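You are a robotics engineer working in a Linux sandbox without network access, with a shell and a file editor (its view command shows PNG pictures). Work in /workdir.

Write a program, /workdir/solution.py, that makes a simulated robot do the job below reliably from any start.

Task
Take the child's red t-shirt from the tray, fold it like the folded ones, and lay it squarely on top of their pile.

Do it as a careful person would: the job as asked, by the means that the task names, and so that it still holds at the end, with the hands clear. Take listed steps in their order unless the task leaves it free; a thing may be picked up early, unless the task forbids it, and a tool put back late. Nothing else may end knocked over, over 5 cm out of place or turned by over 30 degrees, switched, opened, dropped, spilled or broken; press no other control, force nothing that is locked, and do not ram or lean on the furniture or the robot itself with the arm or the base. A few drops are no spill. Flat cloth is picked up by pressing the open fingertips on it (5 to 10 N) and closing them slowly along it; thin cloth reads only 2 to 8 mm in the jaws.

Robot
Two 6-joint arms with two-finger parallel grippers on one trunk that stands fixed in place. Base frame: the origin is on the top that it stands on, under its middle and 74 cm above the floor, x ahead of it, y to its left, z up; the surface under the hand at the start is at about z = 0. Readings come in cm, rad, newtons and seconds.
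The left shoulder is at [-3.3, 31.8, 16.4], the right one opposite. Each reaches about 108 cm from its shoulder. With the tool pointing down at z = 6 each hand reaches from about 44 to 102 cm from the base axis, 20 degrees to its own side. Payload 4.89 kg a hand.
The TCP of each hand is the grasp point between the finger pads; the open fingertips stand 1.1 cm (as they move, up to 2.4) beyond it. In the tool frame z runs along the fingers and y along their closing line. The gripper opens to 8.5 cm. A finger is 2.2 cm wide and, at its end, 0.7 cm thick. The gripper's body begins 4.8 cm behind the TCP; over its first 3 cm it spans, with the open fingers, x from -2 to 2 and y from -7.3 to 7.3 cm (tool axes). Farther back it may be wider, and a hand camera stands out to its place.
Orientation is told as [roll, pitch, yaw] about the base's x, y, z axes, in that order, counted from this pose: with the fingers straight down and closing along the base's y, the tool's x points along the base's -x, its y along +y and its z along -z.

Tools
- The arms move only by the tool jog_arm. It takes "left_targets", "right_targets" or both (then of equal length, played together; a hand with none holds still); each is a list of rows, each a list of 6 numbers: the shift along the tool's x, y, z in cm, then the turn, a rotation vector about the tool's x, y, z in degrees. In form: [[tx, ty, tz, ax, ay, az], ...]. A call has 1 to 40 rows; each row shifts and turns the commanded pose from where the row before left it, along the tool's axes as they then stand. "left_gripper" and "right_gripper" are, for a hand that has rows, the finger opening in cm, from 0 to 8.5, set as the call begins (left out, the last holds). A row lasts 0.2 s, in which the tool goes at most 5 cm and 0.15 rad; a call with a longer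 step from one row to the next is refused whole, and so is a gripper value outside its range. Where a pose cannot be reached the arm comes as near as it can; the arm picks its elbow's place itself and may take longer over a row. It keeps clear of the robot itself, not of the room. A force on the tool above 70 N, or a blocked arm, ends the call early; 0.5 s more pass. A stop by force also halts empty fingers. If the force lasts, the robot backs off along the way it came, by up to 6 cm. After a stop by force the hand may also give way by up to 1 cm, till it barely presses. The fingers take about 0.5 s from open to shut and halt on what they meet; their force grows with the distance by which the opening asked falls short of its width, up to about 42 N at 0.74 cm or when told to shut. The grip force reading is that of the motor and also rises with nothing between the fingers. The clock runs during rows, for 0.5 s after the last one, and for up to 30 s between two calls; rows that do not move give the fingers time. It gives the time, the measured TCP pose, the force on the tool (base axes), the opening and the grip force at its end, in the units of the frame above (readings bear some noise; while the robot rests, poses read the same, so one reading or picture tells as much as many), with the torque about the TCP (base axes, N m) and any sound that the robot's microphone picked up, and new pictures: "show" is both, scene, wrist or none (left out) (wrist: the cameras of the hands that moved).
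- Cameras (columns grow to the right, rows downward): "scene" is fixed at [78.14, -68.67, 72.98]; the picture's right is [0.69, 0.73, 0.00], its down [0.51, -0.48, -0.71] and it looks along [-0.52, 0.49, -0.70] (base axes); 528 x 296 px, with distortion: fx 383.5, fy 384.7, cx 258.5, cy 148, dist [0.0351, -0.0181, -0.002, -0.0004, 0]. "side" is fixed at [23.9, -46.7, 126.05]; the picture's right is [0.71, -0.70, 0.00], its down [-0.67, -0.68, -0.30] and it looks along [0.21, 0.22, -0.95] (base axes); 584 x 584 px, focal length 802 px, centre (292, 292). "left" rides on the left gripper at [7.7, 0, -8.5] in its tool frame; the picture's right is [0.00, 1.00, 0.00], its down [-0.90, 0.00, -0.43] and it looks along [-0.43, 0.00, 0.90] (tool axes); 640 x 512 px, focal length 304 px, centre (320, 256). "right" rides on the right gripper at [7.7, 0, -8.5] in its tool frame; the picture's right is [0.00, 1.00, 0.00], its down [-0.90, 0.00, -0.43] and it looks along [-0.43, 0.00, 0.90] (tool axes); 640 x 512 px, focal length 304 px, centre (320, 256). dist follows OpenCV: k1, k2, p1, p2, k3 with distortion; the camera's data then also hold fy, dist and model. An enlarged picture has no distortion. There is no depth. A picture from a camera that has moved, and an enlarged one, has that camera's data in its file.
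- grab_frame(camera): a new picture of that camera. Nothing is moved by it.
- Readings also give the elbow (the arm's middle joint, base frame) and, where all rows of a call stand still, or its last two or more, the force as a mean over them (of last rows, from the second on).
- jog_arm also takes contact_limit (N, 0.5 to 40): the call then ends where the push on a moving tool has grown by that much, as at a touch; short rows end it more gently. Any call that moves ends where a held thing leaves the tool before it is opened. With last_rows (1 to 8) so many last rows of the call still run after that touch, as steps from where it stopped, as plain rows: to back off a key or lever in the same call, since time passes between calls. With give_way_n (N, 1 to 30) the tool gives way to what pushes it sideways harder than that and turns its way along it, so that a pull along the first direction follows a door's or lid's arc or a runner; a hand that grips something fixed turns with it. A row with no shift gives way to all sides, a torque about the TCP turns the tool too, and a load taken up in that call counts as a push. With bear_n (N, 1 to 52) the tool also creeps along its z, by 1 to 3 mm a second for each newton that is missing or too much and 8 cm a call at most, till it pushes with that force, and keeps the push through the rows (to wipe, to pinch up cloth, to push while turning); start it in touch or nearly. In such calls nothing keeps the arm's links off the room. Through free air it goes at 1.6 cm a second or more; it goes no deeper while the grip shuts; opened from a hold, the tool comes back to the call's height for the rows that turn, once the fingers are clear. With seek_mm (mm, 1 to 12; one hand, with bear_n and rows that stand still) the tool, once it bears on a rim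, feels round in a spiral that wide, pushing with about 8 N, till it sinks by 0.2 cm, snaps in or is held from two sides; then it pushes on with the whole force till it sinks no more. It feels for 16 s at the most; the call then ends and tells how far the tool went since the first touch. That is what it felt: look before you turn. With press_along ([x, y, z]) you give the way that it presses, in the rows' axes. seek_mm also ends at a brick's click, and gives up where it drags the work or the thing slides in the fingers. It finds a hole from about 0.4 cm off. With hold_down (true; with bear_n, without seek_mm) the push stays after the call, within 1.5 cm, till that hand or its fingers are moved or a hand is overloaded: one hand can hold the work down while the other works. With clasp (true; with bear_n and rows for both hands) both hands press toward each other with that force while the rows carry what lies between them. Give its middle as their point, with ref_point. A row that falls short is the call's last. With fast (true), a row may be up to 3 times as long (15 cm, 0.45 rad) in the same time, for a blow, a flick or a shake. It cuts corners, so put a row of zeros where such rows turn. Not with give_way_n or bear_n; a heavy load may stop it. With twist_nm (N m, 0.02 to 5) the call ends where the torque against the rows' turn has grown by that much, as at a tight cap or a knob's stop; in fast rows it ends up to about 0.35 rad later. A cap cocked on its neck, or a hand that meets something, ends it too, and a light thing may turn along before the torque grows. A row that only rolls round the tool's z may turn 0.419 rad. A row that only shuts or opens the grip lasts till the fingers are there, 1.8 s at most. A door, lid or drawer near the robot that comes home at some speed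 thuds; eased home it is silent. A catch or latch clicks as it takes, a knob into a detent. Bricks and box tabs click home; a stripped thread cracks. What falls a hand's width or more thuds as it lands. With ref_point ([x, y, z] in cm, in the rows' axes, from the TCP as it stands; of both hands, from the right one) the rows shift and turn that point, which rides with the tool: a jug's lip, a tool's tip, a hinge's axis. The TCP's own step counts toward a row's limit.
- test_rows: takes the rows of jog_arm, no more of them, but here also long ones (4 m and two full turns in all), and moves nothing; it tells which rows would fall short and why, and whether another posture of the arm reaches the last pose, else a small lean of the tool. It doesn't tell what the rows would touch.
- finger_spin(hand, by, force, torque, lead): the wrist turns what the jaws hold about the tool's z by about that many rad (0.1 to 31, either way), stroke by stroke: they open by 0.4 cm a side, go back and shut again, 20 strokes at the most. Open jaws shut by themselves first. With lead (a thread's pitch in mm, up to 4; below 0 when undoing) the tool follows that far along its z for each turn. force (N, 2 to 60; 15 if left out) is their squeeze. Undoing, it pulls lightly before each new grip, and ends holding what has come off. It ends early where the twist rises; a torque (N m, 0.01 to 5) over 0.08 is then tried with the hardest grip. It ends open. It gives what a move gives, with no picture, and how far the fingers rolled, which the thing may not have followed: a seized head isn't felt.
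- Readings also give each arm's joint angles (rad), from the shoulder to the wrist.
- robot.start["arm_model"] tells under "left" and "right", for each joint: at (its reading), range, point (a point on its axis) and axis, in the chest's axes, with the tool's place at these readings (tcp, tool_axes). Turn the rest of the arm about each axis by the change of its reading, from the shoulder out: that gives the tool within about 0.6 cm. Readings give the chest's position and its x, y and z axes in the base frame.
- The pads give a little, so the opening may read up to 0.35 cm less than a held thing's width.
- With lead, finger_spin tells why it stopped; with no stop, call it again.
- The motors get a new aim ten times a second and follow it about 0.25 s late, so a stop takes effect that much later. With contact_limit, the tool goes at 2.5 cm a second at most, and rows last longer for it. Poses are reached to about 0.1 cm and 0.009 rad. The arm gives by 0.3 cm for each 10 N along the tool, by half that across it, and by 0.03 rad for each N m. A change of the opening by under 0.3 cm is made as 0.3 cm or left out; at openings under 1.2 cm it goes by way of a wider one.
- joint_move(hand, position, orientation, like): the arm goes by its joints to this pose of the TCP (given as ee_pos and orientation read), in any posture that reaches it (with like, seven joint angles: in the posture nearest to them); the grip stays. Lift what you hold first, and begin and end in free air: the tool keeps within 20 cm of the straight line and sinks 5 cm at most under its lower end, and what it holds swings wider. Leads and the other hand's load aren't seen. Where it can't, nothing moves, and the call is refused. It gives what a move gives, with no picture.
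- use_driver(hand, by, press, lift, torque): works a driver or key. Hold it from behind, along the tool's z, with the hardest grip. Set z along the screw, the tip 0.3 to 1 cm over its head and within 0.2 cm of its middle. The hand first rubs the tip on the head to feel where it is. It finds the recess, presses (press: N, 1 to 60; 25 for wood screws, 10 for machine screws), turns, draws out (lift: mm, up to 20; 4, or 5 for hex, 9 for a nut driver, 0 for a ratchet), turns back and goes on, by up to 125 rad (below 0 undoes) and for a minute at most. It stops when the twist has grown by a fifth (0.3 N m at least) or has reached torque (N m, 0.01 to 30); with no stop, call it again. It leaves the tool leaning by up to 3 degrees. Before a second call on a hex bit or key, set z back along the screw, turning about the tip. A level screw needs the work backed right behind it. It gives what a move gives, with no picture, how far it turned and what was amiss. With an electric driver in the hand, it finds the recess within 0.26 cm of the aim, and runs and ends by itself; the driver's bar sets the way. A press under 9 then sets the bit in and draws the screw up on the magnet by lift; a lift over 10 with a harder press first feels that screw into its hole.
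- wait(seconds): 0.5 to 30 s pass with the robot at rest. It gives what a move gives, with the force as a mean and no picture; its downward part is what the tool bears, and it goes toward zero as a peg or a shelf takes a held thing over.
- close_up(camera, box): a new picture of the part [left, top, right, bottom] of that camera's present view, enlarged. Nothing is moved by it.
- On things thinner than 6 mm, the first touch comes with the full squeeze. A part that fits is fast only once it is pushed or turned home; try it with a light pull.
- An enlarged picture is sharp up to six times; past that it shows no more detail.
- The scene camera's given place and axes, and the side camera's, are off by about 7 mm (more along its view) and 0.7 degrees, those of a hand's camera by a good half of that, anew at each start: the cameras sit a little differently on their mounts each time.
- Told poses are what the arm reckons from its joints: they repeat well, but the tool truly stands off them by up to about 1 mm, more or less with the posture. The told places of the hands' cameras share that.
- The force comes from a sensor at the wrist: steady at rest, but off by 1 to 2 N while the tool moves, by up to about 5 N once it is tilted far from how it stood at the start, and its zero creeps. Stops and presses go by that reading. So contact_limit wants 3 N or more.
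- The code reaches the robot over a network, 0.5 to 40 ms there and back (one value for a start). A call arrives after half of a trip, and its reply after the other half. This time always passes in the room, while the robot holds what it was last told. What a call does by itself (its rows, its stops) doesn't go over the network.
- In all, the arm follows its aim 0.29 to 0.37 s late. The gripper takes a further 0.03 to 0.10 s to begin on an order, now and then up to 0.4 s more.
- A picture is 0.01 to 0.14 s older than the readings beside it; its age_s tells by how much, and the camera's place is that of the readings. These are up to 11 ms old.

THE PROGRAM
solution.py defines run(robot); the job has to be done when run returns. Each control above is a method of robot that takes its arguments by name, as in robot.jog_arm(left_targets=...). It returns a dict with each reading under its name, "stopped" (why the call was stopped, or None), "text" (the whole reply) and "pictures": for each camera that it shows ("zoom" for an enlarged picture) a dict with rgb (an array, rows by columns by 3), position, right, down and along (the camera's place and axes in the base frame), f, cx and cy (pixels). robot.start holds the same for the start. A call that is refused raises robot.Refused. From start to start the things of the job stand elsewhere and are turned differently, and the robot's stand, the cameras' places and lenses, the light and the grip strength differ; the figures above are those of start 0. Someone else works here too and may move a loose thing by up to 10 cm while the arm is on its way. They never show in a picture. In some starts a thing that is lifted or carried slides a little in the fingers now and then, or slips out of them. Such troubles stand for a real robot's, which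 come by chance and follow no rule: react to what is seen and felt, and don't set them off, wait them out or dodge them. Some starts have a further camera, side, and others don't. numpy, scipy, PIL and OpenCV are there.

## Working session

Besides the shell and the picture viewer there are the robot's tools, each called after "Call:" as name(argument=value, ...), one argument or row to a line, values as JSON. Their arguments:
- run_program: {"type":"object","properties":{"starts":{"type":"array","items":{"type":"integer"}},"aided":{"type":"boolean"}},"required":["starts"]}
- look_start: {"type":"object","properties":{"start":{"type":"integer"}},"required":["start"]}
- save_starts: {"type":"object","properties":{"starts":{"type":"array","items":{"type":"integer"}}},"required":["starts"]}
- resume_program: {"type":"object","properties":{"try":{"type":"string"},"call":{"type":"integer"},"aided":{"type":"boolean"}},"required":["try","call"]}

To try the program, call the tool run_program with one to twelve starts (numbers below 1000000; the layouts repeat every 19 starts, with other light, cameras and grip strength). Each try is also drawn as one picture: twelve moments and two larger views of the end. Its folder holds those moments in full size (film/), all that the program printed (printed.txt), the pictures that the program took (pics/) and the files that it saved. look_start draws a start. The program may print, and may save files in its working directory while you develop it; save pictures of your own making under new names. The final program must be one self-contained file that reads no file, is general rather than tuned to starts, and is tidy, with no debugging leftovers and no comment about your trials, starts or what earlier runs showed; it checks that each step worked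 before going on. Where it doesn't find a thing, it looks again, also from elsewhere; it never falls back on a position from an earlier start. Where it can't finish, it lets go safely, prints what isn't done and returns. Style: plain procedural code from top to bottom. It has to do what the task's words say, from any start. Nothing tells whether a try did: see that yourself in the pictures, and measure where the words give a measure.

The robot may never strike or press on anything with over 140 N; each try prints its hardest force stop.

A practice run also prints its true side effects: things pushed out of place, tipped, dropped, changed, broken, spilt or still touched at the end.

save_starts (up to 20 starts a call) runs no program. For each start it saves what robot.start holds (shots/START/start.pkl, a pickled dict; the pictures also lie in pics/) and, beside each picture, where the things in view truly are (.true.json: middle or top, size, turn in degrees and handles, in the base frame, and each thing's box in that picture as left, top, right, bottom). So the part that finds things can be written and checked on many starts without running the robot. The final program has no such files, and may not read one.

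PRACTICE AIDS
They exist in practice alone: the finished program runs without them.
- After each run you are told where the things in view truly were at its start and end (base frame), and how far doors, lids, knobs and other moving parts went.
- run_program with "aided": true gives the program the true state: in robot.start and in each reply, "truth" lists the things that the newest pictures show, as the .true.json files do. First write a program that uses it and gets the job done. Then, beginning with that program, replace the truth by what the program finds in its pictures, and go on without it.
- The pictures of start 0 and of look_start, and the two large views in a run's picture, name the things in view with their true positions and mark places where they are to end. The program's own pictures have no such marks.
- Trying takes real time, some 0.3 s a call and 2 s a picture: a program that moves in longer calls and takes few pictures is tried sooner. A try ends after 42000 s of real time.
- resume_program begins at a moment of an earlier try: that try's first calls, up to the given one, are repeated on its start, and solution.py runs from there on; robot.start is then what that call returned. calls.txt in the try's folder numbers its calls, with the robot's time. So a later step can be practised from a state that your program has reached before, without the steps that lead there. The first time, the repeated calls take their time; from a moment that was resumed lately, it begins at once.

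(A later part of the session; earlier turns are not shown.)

```bash
cd /workdir; cat dev/p5_steps.py
```

```text
# ---------------------------------------------------------------- seeing where things are

def survey():
    """Look round for the table, first ahead and then behind. Gives the places of the shirt and the pile."""
    views = [look(disc(np.array([42, -32]), 34))]
    for middle in np.array([(42, 32), (-36, 36), (-30, -10), (-36, -45), (70, 0)]):
        views.append(look(disc(middle, 34)))
        world["table"] = find_table(views)
        red, yellow = find_patch(views, 1, 2), find_patch(views, -1, PILE_HEIGHT)
        if yellow is None and "pile" in world:
            yellow = world["pile"]["middle"]
        if red is not None and yellow is not None and (len(views) > 3 or min(red[0], yellow[0]) > 10):
            return red, yellow
    raise Setback("the shirt or the pile is not to be found")


def see_pile(seed):
    """Note where the pile is now."""
    eyes = []
    for _ in range(3):
        view = look(disc(seed, 20), eyes)
        pile = find_pile(view)
        print("   pile", pile and (pile["middle"].round(1), pile["size"], round(np.degrees(heading(pile["along"])), 1)))  # DEV
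        if pile and np.abs(pile["size"] - FOLDED).max() < 2:
            world["pile"] = pile
            return
        eyes.append(view["eye"])
        seed = find_patch([view], -1, PILE_HEIGHT)
        seed = survey()[1] if seed is None else seed
    raise Setback("the pile is not to be seen as a whole")


def see_shirt(places, z=0.5):
    """The shirt, which should lie about these places. It is looked at from elsewhere till all of it shows."""
    eyes, best = [], None
    for _ in range(4):
        view = look(places, eyes)
        shirt = find_shirt(view, z)
        if shirt is None:
            places = disc(survey()[0], 25)
            continue
        if best is None or shirt["clear"].mean() > best["clear"].mean():
            best = dict(shirt, view=view)
        if best["clear"].mean() > 0.98 - 0.05 * len(eyes):
            return best
        eyes.append(view["eye"])
        places = surroundings(shirt, 4)
    raise Setback("the shirt is not to be seen as a whole")


def surroundings(shirt, margin):
    """Some places round the shirt, and its middle."""
    ring = [extreme(shirt["outline"], out) + margin * out for out in direction(np.arange(20) * np.pi / 10)]
    return np.array(ring + [shirt["cells"].mean(0)])


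def unmoved(hand, shirt, place):
    """Whether the hand's camera shows the shirt's outline round this place as it was."""
    now = find_shirt(take_picture(hand), shirt["z"])
    near = now and now["outline"][now["clear"] & (length(now["outline"] - place) < 12)]
    if near is None or len(near) < 20:
        return False
    print("   hover", hand, len(near), np.percentile(cKDTree(shirt["outline"]).query(near)[0], [25, 50, 75]).round(1))  # DEV
    return np.median(cKDTree(shirt["outline"]).query(near)[0]) < 1.3


# ---------------------------------------------------------------- handling cloth

def opening(hand):
    return world["reading"][hand + "_opening"]


def holding(hands):
    return all(opening(hand) > 0.05 for hand in hands)


def let_go(hands, grip):
    """Open the jaws this far and draw the hands back from the cloth."""
    stay(hands, 1, grip)
    world["trail"], paths = {}, {}
    for hand in hands:
        tcp, axes = pose(hand)
        drifts = square(0, 6, 2.0).reshape(-1, 2)
        goals = tcp + 3 * UP - 8 * axes[:, 2] + raised(drifts, 0) if tcp[2] < 25 else tcp + raised(drifts, 0)
        ways = joints_for(hand, tcp + np.linspace(0.25, 1, 4)[:, None, None] * (goals - tcp), axes)
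        costs = crowding(clearance(hand, ways, joints(OTHER[hand]))).sum(0) + 0.5 * length(drifts) ** 2
        paths[hand] = [(goals[costs.argmin()], axes)]
    follow(paths, 3)


def clear_grip(grip, inward):
    """The grip, moved inward on the cloth till the fingers keep off the tray's rim, the board and the table's edge."""
    places = grip + np.arange(0, 5.1, 0.5)[:, None] * unit(inward)
    room = np.maximum(free_depth(places), depth_in(world["tray"], places) - 1 if world["tray"] else -np.inf)
    return places[np.minimum(room, 3).argmax()]


def pinch(ways, shirt, grip):
    """Bring the hands down at the start of their ways and pinch up the cloth. Tells whether all of them hold it."""
    travel({hand: ways[hand][0] if hand in ways else PARKED for hand in HANDS})
    if not any(unmoved(hand, shirt, tool_pose(hand, way[PINCH])[0][:2]) for hand, way in ways.items()):
        print("The shirt is not where it was.")
        return False
    follow(poses(ways, slice(1, PINCH)), 4.2, grip)
    for hand, path in poses(ways, slice(PINCH, PINCH + 1)).items():
        follow({hand: path}, contact_limit=5)
    stay(ways, 2, bear_n=6)
    stay(ways, 1, 0, bear_n=6)
    world["trail"] = {hand: [pose(hand)] for hand in ways}
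    print("   pinch", [(hand, opening(hand), np.round(pose(hand)[0], 1).tolist(), round(np.degrees(np.arccos(min(1, -pose(hand)[1][2, 2]))))) for hand in ways])  # DEV
    if holding(ways):
        return True
    print("The pinch missed the cloth.")
    let_go(ways, grip)
    return False


def haul(paths, step):
    """Move hands that hold cloth. If it leaves one of them, they go on, so that the rest of it is put down."""
    while any(paths.values()):
        try:
            follow(paths, step)
        except Setback:
            if "left the tool" not in (world["reading"]["stopped"] or ""):
                raise
            print("The cloth slipped from a hand.")
        finally:
            offsets = sum(length(np.array([tcp for tcp, _ in path]) - pose(hand)[0]) for hand, path in paths.items())
            done = offsets.argmin() + 1
            for hand, path in paths.items():
                world["trail"][hand] += path[:done]
        paths = {hand: path[done:] for hand, path in paths.items()}


def put_back():
    """Take whatever the hands hold back the way that it came, and let go of it there."""
    if world["trail"]:
        with contextlib.suppress(Setback, world["robot"].Refused):
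            follow({hand: [(tcp + UP, axes) for tcp, axes in path[::-1]] for hand, path in world["trail"].items()}, 3)
    with contextlib.suppress(Setback, world["robot"].Refused):
        let_go(HANDS, 4)


def haul_apart(ways, step):
    """Haul the shirt with both hands, which part by degrees and no farther than the cloth between them lets them."""
    (left, left_axes), (right, right_axes) = (tool_pose(hand, ways[hand][PINCH + 1:]) for hand in HANDS)
    apart = left - right + FINGERTIP * (left_axes - right_axes)[..., 2]
    allowed, first = length(apart[0]), 0
    while first < len(apart):
        pull = np.subtract(world["reading"]["right_force"], world["reading"]["left_force"]) / 2
        taut = first > 0 and dot(pull, unit(apart[first - 1])) > 9
        print("   apart", round(allowed, 1), dot(pull, unit(apart[first - 1])).round(1))  # DEV
        allowed += -2.5 if taut else 3.5
        wider = np.flatnonzero(length(apart[first:]) > allowed)
        part = slice(first, len(apart) if taut or not wider.size else first + wider[0] + 1)
        excess = unit(apart) * np.clip(length(apart) - allowed, 0, None)[:, None] / 2
        haul({"left": list(zip(left - excess, left_axes))[part],
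              "right": list(zip(right + excess, right_axes))[part]}, step)
        first = part.stop


# ---------------------------------------------------------------- the job

def make_pass(shirt, kind, grips, side):
    """Take the shirt up by two places and lay it down in a stroke. Gives it anew, and the site if it was moved."""
    if world["tray"] is None or depth_in(world["tray"], shirt["cells"].mean(0)) < 5:
        grips = np.array([clear_grip(grip, shirt["cells"].mean(0) - grip) for grip in grips])
    span = length(grips[0] - grips[1]) + 1 if kind == "hem" else SLEEVE_SPAN
    ways, site = plan_pass(kind, grips, span, side)
    print("pass", kind, side, grips.round(1).tolist(), site["kind"], site["side"] * site["order"], site["middle"], round(np.degrees(heading(site["along"]))))  # DEV
    if not pinch(ways, shirt, 4):
        return see_shirt(surroundings(shirt, 6), shirt["z"]), None
    haul_apart(ways, 4.6)
    held = holding(HANDS)
    let_go(HANDS, 3)
    covered = np.array(STROKES[site["kind"]]["body"] + STROKES[site["kind"]]["sleeves"] + [(0, span / 2 + 2)])
    return see_shirt(from_frame(site, np.r_[covered, covered * (1, -1)])), dict(site, held=held)


def spread_shirt(shirt):
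    """Lay the shirt flat on its face. Gives the shirt and the frame of its body.

    Hanging by its sleeves shakes it out and settles which face is up; a stroke by the hem then smooths it.
    """
    last, side, hem_passes = None, 1, 0
    for _ in range(10):
        body = find_body(shirt)
        if body and lies_flat(shirt, body):
            if not shows_front(shirt, body):
                return shirt, body
            outline = to_frame(body, shirt["outline"])
            kind, side = "sleeves", -1
            grips = from_frame(body, [side_grip(outline, -1, "sleeve"), side_grip(outline, 1, "sleeve")])
        elif last and last["kind"] == "relay":
            kind, grips = "sleeves", far_ends(shirt, last["side"] * leftward(last["along"]))
        elif last and last["kind"] == "sleeves" or body and hem_passes < 3:
            kind, side = "hem", 1
            grips = hem_corners(shirt, -last["along"] if last and last["kind"] == "sleeves" else body["along"])
        else:
            kind, side = "sleeves", 1
            grips = np.array(sorted(far_ends(shirt), key=lambda end: length(end - SHOULDER["left"][:2])))
        shirt, site = make_pass(shirt, kind, grips, side)
        if site:
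            last = site if site["held"] else None
            hem_passes = hem_passes + 1 if kind == "hem" else 0
    raise Setback("the shirt would not lie flat")


def fold(shirt, grip, goal, end_height, allowance):
    """Pinch the shirt at the grip and lay that place on the goal.

    A thick pinch has used up cloth, so the way is shortened by the allowance for each cm in the jaws.
    """
    cost, ways = plan_fold(grip, goal, end_height)
    if ways is None:
        raise Setback("neither hand has a way for the next fold")
    print("fold", grip.round(1), goal.round(1), list(ways), round(cost, 1))  # DEV
    if pinch(ways, shirt, 4):
        (hand, path), = poses(ways, slice(PINCH + 1, None)).items()
        extra = allowance * (0.28 - min(opening(hand), 0.5)) * unit(goal - grip)
        haul({hand: [(tcp + raised(extra * share, 0), axes)
                     for (tcp, axes), share in zip(path, np.linspace(0, 1, len(path)))]}, 3)
        let_go(ways, 2.5)


def side_grip(outline, side, part):
    """The place just inside a sleeve's end or a corner of the hem, in the frame of the body."""
    outline = outline[side * outline[:, 1] > 0]
    if part == "hem":
        v = extreme(outline, (1, side))[0] - 2.5
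        return np.array([v, outline[np.abs(outline[:, 0] - v) < 0.5, 1].mean() - 0.9 * side])
    outline = outline[outline[:, 0] < 21]
    end = extreme(outline, (0, side))
    return end + 1.8 * unit(outline[length(outline - end) < 4.5].mean(0) - end)


def fold_sides(shirt, body):
    """Fold each side in, its sleeve first, to the width of the pile. Gives the shirt and the frame of its body."""
    half = world["pile"]["size"][1] / 2
    flat = to_frame(body, shirt["outline"])
    for side, part in itertools.product((1, -1), ("sleeve", "hem")):
        v, u = to_frame(body, shirt["outline"]).T
        near = v > 30 if part == "hem" else v < 18
        lack = np.clip(half - np.percentile(u[near & (u > half / 2)], 60), -2, 2) if side < 0 else 0
        crease = half + (0.2 if part == "hem" else 0.7) + lack / 2
        v, u = side_grip(flat, side, part)
        goal = from_frame(body, (v - 1.5 * (part == "hem"), 2 * side * crease - u))
        for _ in range(3):
            outline = to_frame(body, shirt["outline"])
            end = from_frame(body, side_grip(outline, side, part))
            grip = clear_grip(end, goal - end)
            fold(shirt, grip, goal + end - grip, *((1.2, 0) if part == "hem" else (1.8, 13)))
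            shirt = see_shirt(surroundings(shirt, 2))
            local, body = to_frame(body, goal), track(body, outline[side * outline[:, 1] < 3], shirt["outline"])
            goal = from_frame(body, local)
            v, u = to_frame(body, shirt["outline"]).T
            print("   sides", side, part, round(crease, 1), widths(body, shirt))  # DEV
            if (side * u[v > 30 if part == "hem" else v < 18]).max() < half + 2.5:
                break
        else:
            raise Setback(f"a {part} would not stay folded in")
    return shirt, body


def see_bundle(places, along, z):
    """The folded shirt about these places, with its box, which points about this way."""
    shirt = see_shirt(places, z)
    shirt["box"] = turned(shirt_box(shirt), along)
    print("   box", shirt["box"]["size"], widths(shirt["box"], shirt))  # DEV
    return shirt


def fold_collar_over(shirt):
    """Take both shoulders over to the hem. Gives the shirt; its box points from the collar to the fold."""
    for _ in range(3):
        strip = shirt["box"]
        v, u = to_frame(strip, shirt["outline"]).T
        top = u[v < v.min() + 5]
        middle, half = (top.min() + top.max()) / 2, np.ptp(top) / 2 - 1.5
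        grip = max(v[np.abs(u - middle - side * half) < 0.6].min() for side in (1, -1)) + 1.2
        crease = v.min() + world["pile"]["size"][0] + 0.2
        cost, ways = plan_fold(*from_frame(strip, [(grip, middle), (2 * crease - grip, 0)]), 2.4, half)
        if ways is None:
            raise Setback("the hands have no way to fold the collar over")
        print("   collar", round(half, 1), round(cost, 1))  # DEV
        if pinch(ways, shirt, 4.5):
            haul(poses(ways, slice(PINCH + 1, None)), 3)
            let_go(HANDS, 4)
            return see_bundle(surroundings(shirt, 2), -strip["along"], 1.2)
        shirt = see_bundle(surroundings(shirt, 6), strip["along"], 0.5)
    raise Setback("the shoulders could not be pinched")


CARRY = dict(width=8.3, inset=3.15, lead=5.2, release="forward")


def put_on_pile(shirt):
    """Take the bundle up by its fold and lay it on the pile."""
    for _ in range(3):
        see_pile(world["pile"]["middle"])
        pile, box = world["pile"], shirt["box"]
        size = np.ptp(to_frame(box, shirt["outline"])[:, 0])
        cost, ways = plan_carry(moved(box, box["size"][0] / 2 - CARRY["inset"]), 0, moved(pile, size / 2 - CARRY["lead"]))
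        if ways is None:
            raise Setback("neither hand has a way to the pile")
        print("carry", list(ways), round(cost, 1), round(size, 1))  # DEV
        if pinch(ways, shirt, CARRY["width"]):
            hand, = ways
            haul(poses(ways, slice(PINCH + 1, 1 - len(LAY))), 2.5)
            take_picture(hand)  # DEV
            haul(poses(ways, slice(1 - len(LAY), None)), 2.5)
            tcp, axes = pose(hand)
            follow({hand: [(tcp + raised(3 * pile["along"], 0), axes)]}, 1.2, grip=CARRY["width"])
            let_go(ways, WIDE_OPEN)
            return
        shirt = see_bundle(surroundings(shirt, 6), box["along"], 1.2)
    raise Setback("the bundle could not be pinched")


def do_job():
    red, yellow = survey()
    see_pile(yellow)
    shirt = see_shirt(disc(red, 20), 1.0)
    world["tray"] = find_tray(shirt["view"], shirt["cells"].mean(0))
    shirt, body = spread_shirt(shirt)
    shirt, body = fold_sides(shirt, body)
    shirt["box"] = turned(shirt_box(shirt), body["along"])
    shirt = fold_collar_over(shirt)
    put_on_pile(shirt)
    shirt = see_bundle(disc(world["pile"]["middle"], 20), world["pile"]["along"], PILE_HEIGHT + 1.2)
    print("   result", widths(world["pile"], shirt))  # DEV
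    take_picture(shirt["hand"], raised(world["pile"]["middle"], 6))  # DEV


def run(robot):
    dev_start(robot)  # DEV
    world.update(robot=robot, reading=robot.start, reach={hand: map_reach(hand) for hand in HANDS},
                 offsets=dict.fromkeys(HANDS, np.zeros(3)), trail={})
    try:
        for hand in HANDS:
            calibrate(hand)
        do_job()
    except (Setback, robot.Refused) as setback:
        put_back()
        print(f"The shirt is not folded on the pile: {setback}.")
```

```bash
cd /workdir; cat dev/p2_look.py dev/p3_find.py dev/p35_shirt.py
```

```text
# ---------------------------------------------------------------- looking

def camera_pose(tcp, axes):
    return tcp + axes @ CAMERA_PLACE, CAMERA_AXES @ np.swapaxes(axes, -1, -2)


def to_pixels(eye, axes, points, focal=FOCAL, middle=PICTURE_MIDDLE):
    local = (points - eye[..., None, :]) @ np.swapaxes(axes, -1, -2)
    return focal * local[..., :2] / np.maximum(local[..., 2:], 1e-3) + middle


def in_sight(hand, q, other_q, points):
    """Which of the points the hand's camera sees, past its fingers, the arms and the mast."""
    eye, axes = camera_pose(*tool_pose(hand, q))
    column, row = np.moveaxis(to_pixels(eye, axes, points), -1, 0)
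    aside = np.abs(column - PICTURE_MIDDLE[0])
    seen = (aside < 315) & (row > 4) & ((row < 296) | (aside < 80) & (row < 440))
    rays = (*np.broadcast_arrays(eye[..., None, None, :], points[:, None, :]), np.zeros(1))
    for starts, ends, radii in (pick(links(hand, q), slice(0, 6)), links(OTHER[hand], other_q), MAST):
        seen &= gap(rays, (starts[..., None, :, :], ends[..., None, :, :], radii)) > 0
    return seen


def shown(view, places, z=0.0):
    return in_sight(view["hand"], view["q"], view["other_q"], raised(places, z))


def sample(view, layer, places, z=0.0):
    """The values of one of the view's layers at these places."""
    pixels = to_pixels(view["eye"], view["axes"], raised(places, z), *view["lens"])
    return ndimage.map_coordinates(view[layer], np.moveaxis(pixels[..., ::-1], -1, 0), order=1, mode="nearest")


def take_picture(hand, close_up_of=None):
    """A picture with its camera's place. Its hue is high on red, low on yellow and near 0 on wood or white."""
    if close_up_of is None:
        picture = world["robot"].grab_frame(camera=hand)["pictures"][hand]
    else:
        middle = to_pixels(*camera_pose(*pose(hand)), close_up_of[None])[0].clip(80, 2 * PICTURE_MIDDLE - 81)
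        box = np.r_[middle - 80, middle + 80].astype(int).tolist()
        picture = world["robot"].close_up(camera=hand, box=box)["pictures"]["zoom"]
    axes = np.array([picture["right"], picture["down"], picture["along"]], float)
    red, green, blue = np.moveaxis(cv2.GaussianBlur(picture["rgb"].astype("f4"), (0, 0), 0.8) + 4, -1, 0)
    return {"hue": np.log(red * blue / green ** 2), "warmth": np.log(red / blue), "brown": red - blue,
            "light": np.log(red * green * blue) / 3, "eye": picture["position"] + world["offsets"][hand] @ axes, "axes": axes,
            "lens": (picture["f"], np.array([picture["cx"], picture["cy"]])),
            "hand": hand, "q": joints(hand), "other_q": joints(OTHER[hand])}


def calibrate(hand):
    """Note how far the hand's camera sits off its told place, from two pictures that are half a turn apart."""
    eye = np.array([32.0, -8.0 * MIRROR[hand], 52.0])
    axes = leaning(np.arange(16) * np.pi / 8, np.arcsin(-CAMERA_AXES[2, 0]), 0, 0)
    q = joints_for(hand, eye - axes @ CAMERA_PLACE, axes).reshape(2, 8, 6)
    cost = np.nan_to_num(crowding(clearance(hand, q, PARKED)) + np.abs(q[..., 5]), nan=999).sum(0)
    views = []
    for goal in q[:, cost.argmin()]:
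        travel({hand: goal, OTHER[hand]: PARKED})
        views.append(take_picture(hand))
    lights = [sample(view, "light", square(eye[:2], 16, 0.2)) for view in views]
    details = [ndimage.gaussian_filter(light, 1) - ndimage.gaussian_filter(light, 6) for light in lights]
    fits = cv2.matchTemplate(details[1], details[0][20:-20, 20:-20], cv2.TM_CCOEFF_NORMED)
    shift = 0.2 * (np.array(np.unravel_index(fits.argmax(), fits.shape)) - 20)
    print("   calibrate", hand, (shift / 2).round(2), fits.max().round(2))  # DEV
    if fits.max() > 0.25:
        world["offsets"][hand] = views[0]["axes"] @ raised(shift / 2, 0)


def look(places, avoid=(), heights=(46, 54, 62)):
    """Take a picture of these places from as straight above as can be, and not from the places to avoid."""
    middle = (places.min(0) + places.max(0)) / 2
    offsets = [radius * direction(angle) for radius in (9, 18, 30, 45) for angle in np.arange(8) * np.pi / 4]
    eyes = np.array([raised(middle + offset, z) for offset in [0] + offsets for z in heights])
    aims = unit(raised(middle, 0) - eyes)
    slants = Rotation.from_rotvec(np.cross(-UP, aims) / np.sinc(np.arccos(-aims[:, 2:]) / np.pi)).as_matrix()
    rolls = leaning(np.arange(16) * np.pi / 8, 0.2, 0, 0)
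    axes = (slants[:, None] @ rolls).reshape(-1, 3, 3)
    eyes = eyes.repeat(len(rolls), 0)
    slant_cost = 14 * (length(eyes[:, :2] - middle) / eyes[:, 2]) ** 2 + 0.03 * eyes[:, 2]
    slant_cost += sum(20 * (length(eyes - eye) < 14) for eye in avoid)
    choices = []
    for hand in HANDS:
        q = joints_for(hand, eyes - axes @ CAMERA_PLACE, axes)
        for other_q in (joints(OTHER[hand]), PARKED):
            cost = slant_cost + crowding(clearance(hand, q, other_q)) + 0.8 * np.abs(q - joints(hand)).max(1)
            cost += 0.8 * np.abs(other_q - joints(OTHER[hand])).max()
            fit = np.flatnonzero(cost < 100)
            cost = cost[fit] + 60 * (~in_sight(hand, q[fit], other_q, raised(places, 0))).mean(1)
            choices += [(cost[k], hand, q[fit[k]], other_q) for k in np.argsort(cost)[:1]]
    if not choices:
        raise Setback("no camera can be brought to look")
    _, hand, q, other_q = min(choices, key=lambda choice: choice[0])
    travel({hand: q, OTHER[hand]: other_q})
    return take_picture(hand)


def disc(middle, radius):
    """Some places that stand for a round patch."""
    return middle + np.concatenate([share * radius * direction(np.arange(count) * 2 * np.pi / count)
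                                    for share, count in ((0, 1), (0.55, 7), (1, 16))])


# ---------------------------------------------------------------- finding the table, the tray and the pile

def frame(middle, along, size=(0.0, 0.0)):
    """A level frame or box. Its first coordinate runs along, its second one to the left of that."""
    along = unit(np.asarray(along, float))
    return {"middle": np.asarray(middle, float), "along": along, "axes": np.array([along, leftward(along)]),
            "size": np.asarray(size, float)}


def to_frame(box, places):
    return (places - box["middle"]) @ box["axes"].T


def from_frame(box, local):
    return box["middle"] + np.asarray(local, float) @ box["axes"]


def depth_in(box, places):
    """How far the places are inside the box; below 0 outside it."""
    return (box["size"] / 2 - np.abs(to_frame(box, places))).min(-1)


def turned(box, toward):
    """The same box, with the one of its four directions that points most nearly this way as its first."""
    quarters = int(np.rint(wrap(heading(toward) - heading(box["along"])) / (np.pi / 2)))
    return frame(box["middle"], direction(heading(box["along"]) + quarters * np.pi / 2), np.roll(box["size"], quarters))


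def square(middle, half, cell):
    """A square grid of places."""
    marks = np.arange(-half, half + cell / 2, cell)
    return middle + np.stack(np.meshgrid(marks, marks, indexing="ij"), -1)


def fit_box(places, scores, seed, cell):
    """The rectangle round the seed in which the scores of the places have the greatest sum."""
    jitter = np.random.default_rng(0).uniform(-0.5, 0.5, (scores.size, 2))
    cells, scores = (places.reshape(-1, 2) - seed) / cell + jitter, scores.ravel()
    zero = int(length(cells).max()) + 2
    best = -np.inf, None
    for angle in np.radians(np.arange(90)):
        box = frame(seed, direction(angle))
        bins = (cells @ box["axes"].T + zero).astype(int)
        bounds = np.full((2, 2), zero) + [-(zero // 8), zero // 8]
        for axis in (0, 1, 0, 1):
            between = (bins[:, 1 - axis] > bounds[1 - axis, 0]) & (bins[:, 1 - axis] <= bounds[1 - axis, 1])
            total = np.cumsum(np.bincount(bins[between, axis], scores[between], 2 * zero))
            bounds[axis] = total[:zero].argmin(), zero + total[zero:].argmax()
        gain = total[bounds[1, 1]] - total[bounds[1, 0]]
        if gain > best[0]:
            edges = (bounds + 1 - zero) * cell
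            best = gain, frame(from_frame(box, edges.mean(1)), box["along"], edges[:, 1] - edges[:, 0])
    return best[1]


def find_table(views):
    """The table's top: the rectangle that is as brown as the wood on which the robot stands."""
    places = square(0, 110, 1.0).reshape(-1, 2)
    stand = (np.abs(places[:, 0] - 6) < 16) & (np.abs(places[:, 1]) < 34)
    brown = np.full(len(places), -np.inf)
    for view in views:
        seen = shown(view, places) & (length(places - view["eye"][:2]) < 85)
        if (seen & stand).sum() > 100:
            values = sample(view, "brown", places)
            brown[seen] = np.maximum(brown, values / np.median(values[seen & stand]))[seen]
    known = np.isfinite(brown)
    if not known.any():
        raise Setback("the table is not to be seen")
    divide = (1 + np.percentile(brown[known], 20)) / 2
    return fit_box(places, np.where(known, np.clip(5 * (brown - divide), -1, 1), -0.02), np.zeros(2), 1.0)


def find_patch(views, sign, z):
    """The middle of the largest red (sign 1) or yellow (sign -1) patch on the table; else None."""
    places = square(0, 110, 1.0)
    on_table = depth_in(world["table"], places) > 0
    best = 60, None
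    for view in views:
        mask = on_table & (sign * sample(view, "hue", places, z) > 0.27)
        mask[mask] = shown(view, places[mask], z)
        labels, count = ndimage.label(ndimage.binary_opening(mask, iterations=2))
        for label in range(1, count + 1):
            if (labels == label).sum() > best[0]:
                best = (labels == label).sum(), places[labels == label].mean(0)
    return best[1]


def find_tray(view, seed):
    """The tray's rim: the box round the seed that is paler than the wood next to it; else None."""
    places = square(seed, 30, 0.5)
    known = depth_in(world["table"], places) > 0
    known[known] = shown(view, places[known], TRAY_RIM)
    tan = sample(view, "warmth", places, TRAY_RIM) - 0.2 * sample(view, "light", places, TRAY_RIM)
    red, away = sample(view, "hue", places, TRAY_RIM) > 0.15, length(places - seed)
    inner, outer = tan[known & ~red & (away < 12)], tan[known & ~red & (away > 22)]
    if min(len(inner), len(outer)) < 100 or np.median(outer) - np.median(inner) < 0.08:
        return None
    tan = np.where(red & (away < 15), np.median(inner), np.where(known, tan, np.median(outer)))
    return fit_box(places, ndimage.gaussian_filter(tan, 7) - tan - 0.01, seed, 0.5)


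def seams(view, places, z):
    """How strongly fine dark lines show at the places of a grid with cells of 0.2 cm."""
    light = sample(view, "light", places, z)
    return ndimage.gaussian_filter(ndimage.grey_closing(light, size=7) - light, 1)


def find_pile(view):
    """The top shirt of the pile, pointing from its collar to its folded end; None if it is not in sight."""
    z = PILE_HEIGHT - 0.4
    seed = find_patch([view], -1, z)
    if seed is None:
        return None
    places = square(seed, 20, 0.25)
    hue = sample(view, "hue", places, z)
    divide = (np.median(hue[length(places - seed) < 6]) + np.median(hue[length(places - seed) > 17])) / 2
    box = fit_box(places, np.clip(12 * (divide - hue), -1, 1), seed, 0.25)
    if not shown(view, from_frame(box, square(0, 0.5, 0.25).reshape(-1, 2) * box["size"]), z).all():
        return None
    ends = [turned(box, direction(heading(box["along"]) + quarter * np.pi / 2)) for quarter in range(4)]
    box = max(ends, key=lambda end: seams(view, from_frame(
        end, square([4.6 - end["size"][0] / 2, 0], 3.2, 0.2)), z).mean())
    collar, rounding = 0.9, 0.9
    return frame(from_frame(box, (-collar / 2, 0)), box["along"], box["size"] + (collar + rounding, rounding))


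# ---------------------------------------------------------------- finding the shirt

def find_shirt(view, z):
    """The shirt's cells, its outline and which of the outline is in sight; None if it is not there."""
    seed = find_patch([view], 1, z)
    if seed is None:
        return None
    places = square(seed, 48, 0.25)
    red, light = sample(view, "hue", places, z) > RED, sample(view, "light", places, z)
    depth = depth_in(world["table"], places)
    red &= (depth > 0) | (depth > -5) & (light > np.median(light[red & (depth > 0)]) - 0.5)
    labels, _ = ndimage.label(ndimage.binary_opening(red, iterations=2))
    mask = ndimage.binary_fill_holes(labels == 1 + np.bincount(labels.ravel(), minlength=2)[1:].argmax())
    if not mask.any():
        return None
    cells, outline = places[mask], places[mask & ~ndimage.binary_erosion(mask)]
    clear = shown(view, outline + unit(outline - cells.mean(0)), z)
    return {"cells": cells, "outline": outline, "clear": clear, "places": places, "mask": mask, "z": z,
            "area": mask.sum() * 0.25 ** 2, "hand": view["hand"]}


def shirt_box(shirt):
    """The rectangle that the shirt fills best."""
    return fit_box(shirt["places"][::2, ::2], 2.0 * shirt["mask"][::2, ::2] - 1, shirt["cells"].mean(0), 0.5)


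def extreme(places, toward):
    return places[(places @ toward).argmax()]


def tip_of(shirt, toward, radius=2.5):
    """The middle of the cloth that lies farthest out in a direction."""
    reach = shirt["cells"] @ toward
    end = extreme(shirt["cells"], toward)
    return shirt["cells"][(reach > reach.max() - radius) & (length(shirt["cells"] - end) < 3 * radius)].mean(0)


def far_ends(shirt, across=None):
    """The shirt's two ends in about this direction, or else in that of its greatest length."""
    if across is None:
        directions = direction(np.radians(np.arange(180)))
        across = directions[np.ptp(shirt["outline"] @ directions.T, axis=0).argmax()]
    for _ in range(3):
        ends = np.array([tip_of(shirt, across), tip_of(shirt, -across)])
        across = unit(ends[0] - ends[1])
    return ends


def hem_corners(shirt, down):
    """Places just inside the two corners that lie in this direction, the left one first."""
    return np.array([extreme(shirt["outline"], down + 0.6 * out) - 1.8 * down - 1.2 * out
                     for out in (leftward(down), -leftward(down))])


def find_body(shirt):
    """The frame of a shirt that is spread out, from its collar toward its hem; None if it is not spread out."""
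    box = shirt_box(shirt)
    box = turned(box, box["axes"][box["size"].argmax()])
    if np.abs(box["size"] - BODY + (2.5, 0)).max() > 6:
        return None
    v, u = to_frame(box, shirt["cells"]).T
    box = turned(box, -box["along"] * np.sign(v[np.abs(u) > box["size"][1] / 2].sum() or 1))
    v = to_frame(box, shirt["outline"])[:, 0]
    return frame(from_frame(box, (v.min(), 0)), box["along"], (np.ptp(v), box["size"][1]))


def lies_flat(shirt, body):
    """Whether the body has its full size and its corners, and both sleeves show."""
    v, u = to_frame(body, shirt["outline"]).T
    out = np.abs(u) - body["size"][1] / 2
    sleeves = [out[(side * u > 0) & (v < 20)].max(initial=0) for side in (1, -1)]
    corners = [(out + v - body["size"][0])[side * u > 0].max() for side in (1, -1)]
    print("   flat?", body["size"].round(1), np.round(sleeves, 1), np.round(corners, 1), np.abs(out[(v > 22) & (v < body["size"][0] - 5)]).max().round(1), shirt["area"])  # DEV
    return (np.all(np.abs(body["size"] - BODY) < 2.5) and min(sleeves) > 2 and min(corners) > -3.5
            and np.abs(out[(v > 22) & (v < body["size"][0] - 5)]).max() < 2)


def shows_front(shirt, body):
    """Whether the deep neckline of the shirt's front is to be seen below the collar."""
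    view = take_picture(shirt["hand"], raised(from_frame(body, (7, 0)), 0.5))
    grid = square(np.array([7.0, 0.0]), 7, 0.2)
    lines = seams(view, from_frame(body, grid + 0.1 * grid[..., 1:] ** 2 * (-1, 0)), 0.5)[:, 20:-20].mean(1)
    v = grid[:, 0, 0]
    print("   neck", (1000 * lines[::2]).astype(int).tolist())  # DEV
    return lines[(v > 4.5) & (v < 9)].max() > 1.6 * lines[v > 9.5].max()


def track(body, known, outline):
    """The frame, moved so that the known places in it lie on the outline again."""
    tree = cKDTree(outline)
    for _ in range(40):
        placed = from_frame(body, known)
        distances, nearest = tree.query(placed)
        good = distances <= np.percentile(distances, 85)
        old, new = placed[good], outline[nearest[good]]
        turn = np.angle(np.vdot((old - old.mean(0)) @ (1, 1j), (new - new.mean(0)) @ (1, 1j)))
        middle = from_frame(frame(new.mean(0), direction(turn)), body["middle"] - old.mean(0))
        body = frame(middle, direction(heading(body["along"]) + turn), body["size"])
    return body
```

```bash
cd /workdir; cat dev/x_log.py dev/x_carry.py dev/t/t13.py dev/t/t7.py dev/t/t6.py dev/fin.py dev/pre.py dev/sub.py dev/mock.py; ls runs | tail -30; df -h . | tail -1
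```

```text
def widths(F, shirt):
    q = to_frame(F, shirt["outline"]); lo, hi = q[:, 0].min(), q[:, 0].max(); o = []
    for v in lo + (hi - lo) * np.array([.1, .25, .4, .55, .7, .85, .95]):
        k = abs(q[:, 0] - v) < .4
        if k.any(): o.append('%.1f/%.1f' % (q[k, 1].min(), q[k, 1].max()))
    return ' '.join(o) + ' v %.1f %.1f' % (lo, hi)


def dev_start(robot):
    import builtins, time, pickle
    log = open('log.txt', 'w', buffering=1); t0 = time.time()
    def say(*a):
        builtins.print('%5.1f %4d' % (world.get("reading", {}).get("time_s", 0), time.time() - t0), *a, file=log)
        if not str(a[0]).startswith((' ', 'pass', 'fold', 'carry')): builtins.print(*a)
    G = globals(); G['print'] = say
    real_take, real_jog, views = take_picture, jog, []
    def take(*a):
        v = real_take(*a); views.append({k: v[k] for k in ('eye', 'axes', 'lens', 'hand', 'q', 'other_q')})
        pickle.dump(dict(views=views, **{k: world.get(k) for k in ('table', 'tray', 'pile')}), open('state.pkl', 'wb'))
        return v
    def jog2(rows, grip=None, **o):
        s = real_jog(rows, grip, **o)
        if s and 'contact_limit' not in o: say('   STOP', s)
        return s
    G['take_picture'], G['jog'] = take, jog2


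def scene_shot(target, r=48):
    c = world["scene"]; axes = np.array([c["right"], c["down"], c["along"]])
    m = to_pixels(np.array(c["position"]), axes, np.asarray(target)[None], c["f"], np.array([c["cx"], c["cy"]]))[0].clip(r, np.array([528, 296]) - r - 1)
    world["robot"].close_up(camera="scene", box=np.r_[m - r, m + r].astype(int).tolist())


def x_plan(source, target, lay, lean=0.):
    heights = np.linspace(0.8, lay[0, 1], 11)
    peel = raised(from_frame(source, np.outer(np.minimum(0.7 * (heights - 0.8), 12), (-1, 0))), heights)
    lift = np.r_[peel[0] + np.outer(APPROACH, UP), peel[1:]]
    lay = raised(from_frame(target, lay * (1, 0)), lay[:, 1]); first = heading(source["along"]); shortest = wrap(heading(target["along"]) - first)
    def course(hands, turn):
        count = int(max(length(lay[0] - lift[-1]) / 3.8, abs(turn) / 0.2)) + 3
        ways, costs = arcs(hands, lift[-1], lay[0], count)
        tips = np.concatenate([lift, ways[(costs + snag_cost(ways, ways, 14).sum(1)).argmin()][1:-1], lay]); n = len(tips)
        closings = first + turn * np.clip((np.arange(n) - len(lift) + 1) / (count - 1), 0, 1)
        stiffness = stiffness_along(n, [1.5, 0.3, 0.1], [1.5, 0.3, 99]); stiffness[-len(lay):, 2] = 99
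        return tips, closings, lean * np.clip((np.arange(n) - PINCH) / 4, 0, 1), stiffness
    return plan_course([functools.partial(course, turn=t) for t in (shortest, shortest - np.copysign(2 * np.pi, shortest))], 0)[1]


def x_run(ways, shirt, width, shots, step=2.5, forward=None, force=6):
    if ways is None: raise Setback("no way")
    hand, = ways; n = len(ways[hand])
    print("   ways", hand, n, [int(np.degrees(np.arccos(min(1, -a[2, 2])))) for a in tool_pose(hand, ways[hand])[1]])
    if not pinch(ways, shirt, width): raise Setback("missed")
    first = PINCH + 1
    for k in [k % n + 1 for k in shots]:
        haul(poses(ways, slice(first, k)), step); first = k
        scene_shot(pose(hand)[0] * [1, 1, .5] + UP)
    tcp, axes = pose(hand)
    follow({hand: [(tcp + raised(forward, 0), axes)]}, 1.2, grip=width)
    let_go(ways, WIDE_OPEN)


def x_hang(shirt, width=8.3, inset=3.15, lead=3.4, step=2.5, lean=0., quarter=0):
    pile, box = (turned(b, direction(heading(b["along"]) + quarter * np.pi / 2)) for b in (world["pile"], shirt["box"]))
    size = np.ptp(to_frame(box, shirt["outline"])[:, 0]); k = (size - lead + 1) / 19.5
    lay = (LAY - (0, 6.5)) * k + (0, 6.5)
    ways = x_plan(moved(box, (box["size"][0] / 2 - inset, 0)), moved(pile, (size / 2 - lead, 0)), lay, lean)
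    x_run(ways, shirt, width, [PINCH + 5, PINCH + 10, -8, -4, -1], step, .36 * width * pile["along"])


def x_trail(shirt, profile, width=8.3, inset=3.15, lead=4.2, lean=0.):
    pile, box = world["pile"], shirt["box"]; size = np.ptp(to_frame(box, shirt["outline"])[:, 0])
    src, dst = moved(box, (box["size"][0] / 2 - inset, 0)), moved(pile, (size / 2 - lead, 0))
    profile = np.array(profile, float); L = 13
    a, d = from_frame(src, (3 - L, 0)), from_frame(dst, (profile[0, 0] - L, 0)); k = .45 * length(d - a)
    b, c = a + k * src["along"], d - k * dst["along"]; t = np.linspace(0, 1, 200)[:, None]
    tail = (1 - t) ** 3 * a + 3 * t * (1 - t) ** 2 * b + 3 * t * t * (1 - t) * c + t ** 3 * d
    tang = unit(np.gradient(tail, axis=0)); head = tail + L * tang
    s = np.r_[0, np.cumsum(length(np.diff(head, axis=0)))]; idx = np.searchsorted(s, np.linspace(0, s[-1] - 1e-6, int(s[-1] / 3.5) + 2))
    z = np.minimum(profile[0, 1], 3.5 + .8 * s[idx]); lay = subdivide(profile, np.ceil(length(np.diff(profile, axis=0)) / 3.5))[1:]
    tips = np.r_[raised(src["middle"], .8) + np.outer(APPROACH, UP), raised(head[idx], z), raised(from_frame(dst, lay * (1, 0)), lay[:, 1])]
    closings = np.unwrap(np.r_[[heading(src["along"])] * 5, heading(tang[idx]), [heading(dst["along"])] * len(lay)])
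    st = stiffness_along(len(tips), [.6, .15, 1.5], [1.5, .3, 99]); st[-len(lay):, 2] = 99
    aheads = np.clip((np.arange(len(tips)) - PINCH) / 4, 0, 1) * lean * np.clip((len(tips) - 1 - np.arange(len(tips))) / 4, 0, 1)
    cost, ways = plan_course([lambda hands: (tips, closings, aheads, st)], 0)
    x_run(ways, shirt, width, [PINCH + 4, -len(lay) - 1, -len(lay) + 2, -3, -1], 2.5, 3 * pile["along"])


def run(robot):
    import pickle, json, glob
    dev_start(robot)
    k = int(open('/workdir/dev/counter').read()); open('/workdir/dev/counter', 'w').write(str(k + 1))
    base, along, variant = VARIANTS[k]; print("variant", k)
    st = pickle.load(open(f'/workdir/runs/{base}/state.pkl', 'rb'))
    world.update({k: st[k] for k in ('table', 'tray', 'pile')}, robot=robot, reading=robot.start, reach=pickle.load(open('/workdir/dev/reach.pkl', 'rb')),
                 offsets=dict.fromkeys(HANDS, np.zeros(3)), trail={})
    world['scene'] = robot.grab_frame(camera='scene')['pictures']['scene']
    if "left_joint angles" not in world["reading"]: stay(["left"], 1)
    hand = min(HANDS, key=lambda h: -abs(joints(h) - PARKED).max())
    shirt = find_shirt(take_picture(hand), 1.2); shirt["box"] = turned(shirt_box(shirt), direction(np.radians(along)))
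    print("   box", shirt["box"]["size"], shirt["box"]["middle"])
    try:
        variant(shirt)
        shirt = see_bundle(disc(world["pile"]["middle"], 20), world["pile"]["along"], PILE_HEIGHT + 1.2)
        print("result", widths(world["pile"], shirt))
    except Setback as e:
        print("FAILED", e)


B5 = "021_start505", 140
VARIANTS = [
    (*B5, lambda s: x_hang(s, 6.5, 2.2, 3, quarter=-1)),
    (*B5, lambda s: x_trail(s, [(-32, 12), (-21, 18), (-14, 18), (-3, 9.5), (0, 6.5)], lead=2.5)),
    (*B5, lambda s: x_hang(s, 8.3, 5.5, 5.5)),
    (*B5, lambda s: x_hang(s, 4.5, 1.3, 2)),
    (*B5, lambda s: x_hang(s, lean=-.9)),
]
from t7 import *
SITES={2:[(-20,4,-40)],3:[(-22,4,-45)],6:[(-22,2,-35)],7:[(-20,4,-40)],11:[(-24,2,-40)],13:[(-20,2,-45)],14:[(-20,2,-40)],16:[(-16,4,-25)],5:[(8,-14,155)],8:[(24,-22,-140),(8,-14,155)],18:[(24,-22,-140),(10,-14,155)],9:[(22,10,160)],15:[(16,-6,160)]}
for lay in map(int,sys.argv[1:]):
    setup(lay); P=S.world['pile']
    for x,y,a in SITES[lay]+[(-54,22,150)]*bool(P['middle'][0]<0):
        site=S.frame((x,y),S.direction(np.radians(a))); B=S.frame(S.from_frame(site,(-7,0)),-site['along'],S.FOLDED); t=time.time()
        o=['direct %.0f'%S.plan_carry(B,P)[0]]
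        if P['middle'][0]<30:
            for c,G in S.board_shifts(B,P)[:6]:
                d=G['middle']-P['middle']; o.append('%s r%.0f c%.0f s%.0f'%(d.astype(int),c,S.plan_carry(B,G)[0],S.plan_slide(P,G,d+1e-6)[0]))
        print(lay,a,*o,round(time.time()-t),sep=' | ',flush=True)
import sys,time,io,contextlib; sys.path.insert(0,'/workdir/dev')
from data import *
from mock import Mock
W=pickle.load(open('/workdir/dev/worlds.pkl','rb')); reach=pickle.load(open('/workdir/dev/reach.pkl','rb'))
def q(f,*a):
    b=io.StringIO()
    with contextlib.redirect_stdout(b):
        try: r=f(*a)
        except S.Setback as e: r=None; print('FAIL')
    x=b.getvalue()
    for k in ['np.float64','   option','   alone',"'",'[',']','(',')',',']: x=x.replace(k,'')
    return r,x.replace('left ','L').replace('right ','R').replace('\n',';')
def folds(site):
    o=[]
    for s in(1,-1):
        for a,b,h in(((-30,20),(-30,-2),1.8),((-.7,15.3),(-2.2,3),1.2)):
            o.append(q(S.plan_fold,S.from_frame(site,[a[0],s*a[1]]),S.from_frame(site,[b[0],s*b[1]]),h)[1])
    o.append(q(S.plan_fold,S.from_frame(site,[-.5,0]),S.from_frame(site,[-34,0]),2.4)[1])
    B=S.frame(S.from_frame(site,[-29.7,0]),site['along'],(25,18)); o.append(' carry'+q(S.plan_carry,B,S.world['pile'])[1]); return ''.join(o)
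def setup(lay):
    m=Mock(S,lay); S.world.update(W[lay],reach=reach); P=S.world['pile']=dict(W[lay]['pile']); S.world['trail']={}; return m
if __name__=='__main__':
  for lay in map(int,sys.argv[1:]):
    setup(lay); first=S.frame((-46,30),S.direction(np.radians(135)))
    for c,site in S.best_sites('hem',30.5,1)[:9]:
        o=S.pass_options('hem',S.from_frame(first,[(0,15),(0,-15)]),30.5,{1:[(c,site)]})
        t=time.time(); x=q(S.best_pass,'hem',o[:1])[1]; t1=time.time()
        print(lay,x,folds(site),round(t1-t,1),round(time.time()-t1,1))
import os
from t7 import *
SH=np.array([(2.4,16),(-25.5,16),(-25,20),(-31,22),(-37.5,15),(-41.6,6)]); SH=np.r_[SH,(SH*[1,-1])[::-1]]
SL=np.array([(1,23),(-10,16),(-30,15)]); SL=np.r_[SL,(SL*[1,-1])[::-1]]
def site(r): s=r[1]; return f"{s['kind']} {s['side']*s['order']} {s['middle']} {np.degrees(S.heading(s['along'])):.0f}"
def draw(lay,sites):
    im=np.full((330,330,3),255,'u1'); c=S.world['table']['middle']*[1,.4]
    px=lambda P:(165-2.1*(np.array(P)-c)[...,::-1]).astype('i4')
    box=lambda b,m=0:S.from_frame(b,np.array([(1,1),(1,-1),(-1,-1),(-1,1)])*(b['size']/2+m))
    for P,col in[(box(S.world['table']),(0,0,0)),(box(S.world['tray']),(128,128,128)),(box(S.world['pile']),(0,180,220)),(box(S.world['pile'],2.6),(0,180,220))]+sites: cv2.polylines(im,[px(P)],True,col,1,cv2.LINE_AA)
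    for p,r in(((6,42),7.6),((6,-42),7.6),((0,0),5.4)): cv2.circle(im,tuple(map(int,px(p))),int(r*2.1),(0,0,0))
    cv2.imwrite(f'/tmp/site{lay:02}.png',label(im,lay))
for lay in map(int,sys.argv[1:]):
    if not os.path.exists(f'/workdir/shots/{lay}/start.pkl'): print('no',lay); continue
    m=setup(lay); t0=time.time(); P=[]
    t=truth(lay)['wash tray']; F=S.frame(t['centre'][:2],S.direction(np.radians(t['yaw']-97)))
    r,x=q(S.plan_pass,'sleeves',S.from_frame(F,[(-6,8),(6.6,-6.9)]),42,1); o=[lay,r and site(r)]
    if r and r[1]['kind']=='relay': r,x=q(S.plan_pass,'sleeves',S.from_frame(r[1],[(0,21),(0,-21)])[::r[1]['side']],42,1); o+=[r and site(r)]
    if r:
        P+=[(S.from_frame(r[1],SL),(255,128,0))]
        t1=time.time(); r,x=q(S.plan_pass,'hem',S.from_frame(r[1],[(-28,-13.5),(-28,13.5)]),28,1); o+=[r and site(r),r and q(S.folding_cost,r[1])[1][14:],round(time.time()-t1)]
    if r: P+=[(S.from_frame(r[1],SH),(0,0,255))]
    print(*o,sep=' | ',flush=True); draw(lay,P)
#!/usr/bin/env python3
# fin.py cols px_per_cm run[:index]... : orthophoto of the last picture on the pile's plane, with the pile's outline
import sys; sys.path.insert(0,'/workdir/dev')
from data import *; from shirts import load
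cols,sc=int(sys.argv[1]),float(sys.argv[2]); ims=[]
for r in sys.argv[3:]:
    r,_,k=r.partition(':'); r=glob.glob('/workdir/runs/'+r.replace('_','_start',1))[0]; st=pickle.load(open(r+'/state.pkl','rb')); P=st['pile']
    f=[f for f in sorted(glob.glob(r+'/pics/*.png'),key=lambda f:int(f.split('/')[-1].split('_')[0])) if 'zoom' not in f][int(k or -1)]
    im=ortho(load(f),patch(P['middle'],S.heading(-P['along']),17,sc),6.5)
    a=((17-P['size'][::-1]/2)*sc).astype(int); cv2.rectangle(im,tuple(a.tolist()),tuple((int(34*sc)-a).tolist()),(255,0,0),1)
    ims.append(label(im,r.split('start')[-1]+' '+f.split('/')[-1][:-4]))
sheet(ims,cols)
#!/usr/bin/env python3
# pre.py cols px_per_cm half run:index... : orthophotos (centred on the red patch) of chosen pictures (index in the list of non-zoom pictures)
import sys; sys.path.insert(0,'/workdir/dev')
from data import *; from shirts import load
cols,sc,half=int(sys.argv[1]),float(sys.argv[2]),float(sys.argv[3]); ims=[]
for r in sys.argv[4:]:
    r,_,ks=r.partition(':'); r=glob.glob('/workdir/runs/'+r.replace('_','_start',1))[0]; st=pickle.load(open(r+'/state.pkl','rb')); S.world['table']=st['table']
    fs=[f for f in sorted(glob.glob(r+'/pics/*.png'),key=lambda f:int(f.split('/')[-1].split('_')[0])) if 'zoom' not in f]
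    for k in ks.split(','):
        f=fs[int(k)]; v=load(f); S.shown=lambda v,p,z=0:np.ones(p.shape[:-1],bool); s=S.find_shirt(dict(v,hand=0),1.2); b=S.shirt_box(s)
        ims.append(label(ortho(v,patch(b['middle'],S.heading(b['axes'][b['size'].argmax()]),half,sc),1.2),r.split('start')[-1]+' '+f.split('/')[-1][:-4]))
sheet(ims,cols)
def sub(f,a,b):
    f='/workdir/dev/'+f; s=open(f).read(); assert s.count(a)==1,(f,s.count(a),a); open(f,'w').write(s.replace(a,b))
def between(f,a,b,new):
    f='/workdir/dev/'+f; s=open(f).read(); i=s.index(a); j=s.index(b,i+1) if b else len(s); open(f,'w').write(s[:i]+new+s[j:])
"""Kinematic stand-in for the robot, to test planning offline."""
import pickle,numpy as np
from scipy.spatial.transform import Rotation as Rot
class Mock:
    class Refused(Exception): pass
    def __init__(s,S,layout):
        s.S=S; s.start=pickle.load(open(f'/workdir/shots/{layout}/start.pkl','rb')); s.r=dict(s.start); s.log=[]; s.worst=99
        S.world.clear(); S.world.update(robot=s,reading=s.start)
        s.P={h:S.pose(h) for h in S.HANDS}; s.q={h:S.joints_for(h,*s.P[h]) for h in S.HANDS}
    def jog_arm(s,**k):
        S=s.S; r=dict(s.r); n=max(len(k.get(h+'_targets',[])) for h in S.HANDS); assert 1<=n<=40
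        for i in range(n):
            for h in S.HANDS:
                if h+'_targets' in k:
                    row=np.array(k[h+'_targets'][i]); p,R=s.P[h]; assert np.linalg.norm(row[:3])<=5 and np.linalg.norm(np.radians(row[3:]))<=.15
                    s.P[h]=(p+R@row[:3],R@Rot.from_rotvec(np.radians(row[3:])).as_matrix()); q=S.joints_for(h,*s.P[h])
                    if not np.abs(q-s.q[h]).max()<.6: print('MOCK jump',h,s.q[h].round(2),q.round(2))
                    s.q[h]=q
            c=min(S.clearance(h,s.q[h],s.q[S.OTHER[h]]) for h in S.HANDS); s.worst=min(s.worst,c)
            if c<-.5: print('MOCK clearance',round(float(c),1),[s.P[h][0].round() for h in S.HANDS])
            s.log.append({h:s.q[h] for h in S.HANDS})
        for h in S.HANDS:
            r[h+'_ee_pos']=s.P[h][0].tolist(); r[h+'_orientation']=Rot.from_matrix(s.P[h][1]@S.TOOL_DOWN).as_euler('xyz').tolist(); r[h+'_joint angles']=np.insert(s.q[h],2,0).tolist()
            if h+'_gripper' in k: r[h+'_opening']=max(k[h+'_gripper'],.3)
        r['time_s']=round(r['time_s']+.2*n+.5,1); r['stopped']=None; r['text']=''; s.r=r; return r
    def grab_frame(s,camera):
        eye,ax=s.S.camera_pose(*s.P[camera])
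        return {'pictures':{camera:dict(rgb=np.zeros((512,640,3),'u1'),position=eye,right=ax[0],down=ax[1],along=ax[2])}}
018_start424
018_start427
018_start433
019_start437
019_start446
019_start456
019_start465
019_start475
019_start484
020_start420
020_start421
020_start423
020_start433
020_start437
020_start475
021_start497
021_start499
021_start502
021_start503
021_start505
021_start508
022_start505
023_start505
024_start505
025_start505
026_start505
027_start505
028_start505
029_start505
030_start505
/dev/vda        252G  2.0G   80G   3% /
```

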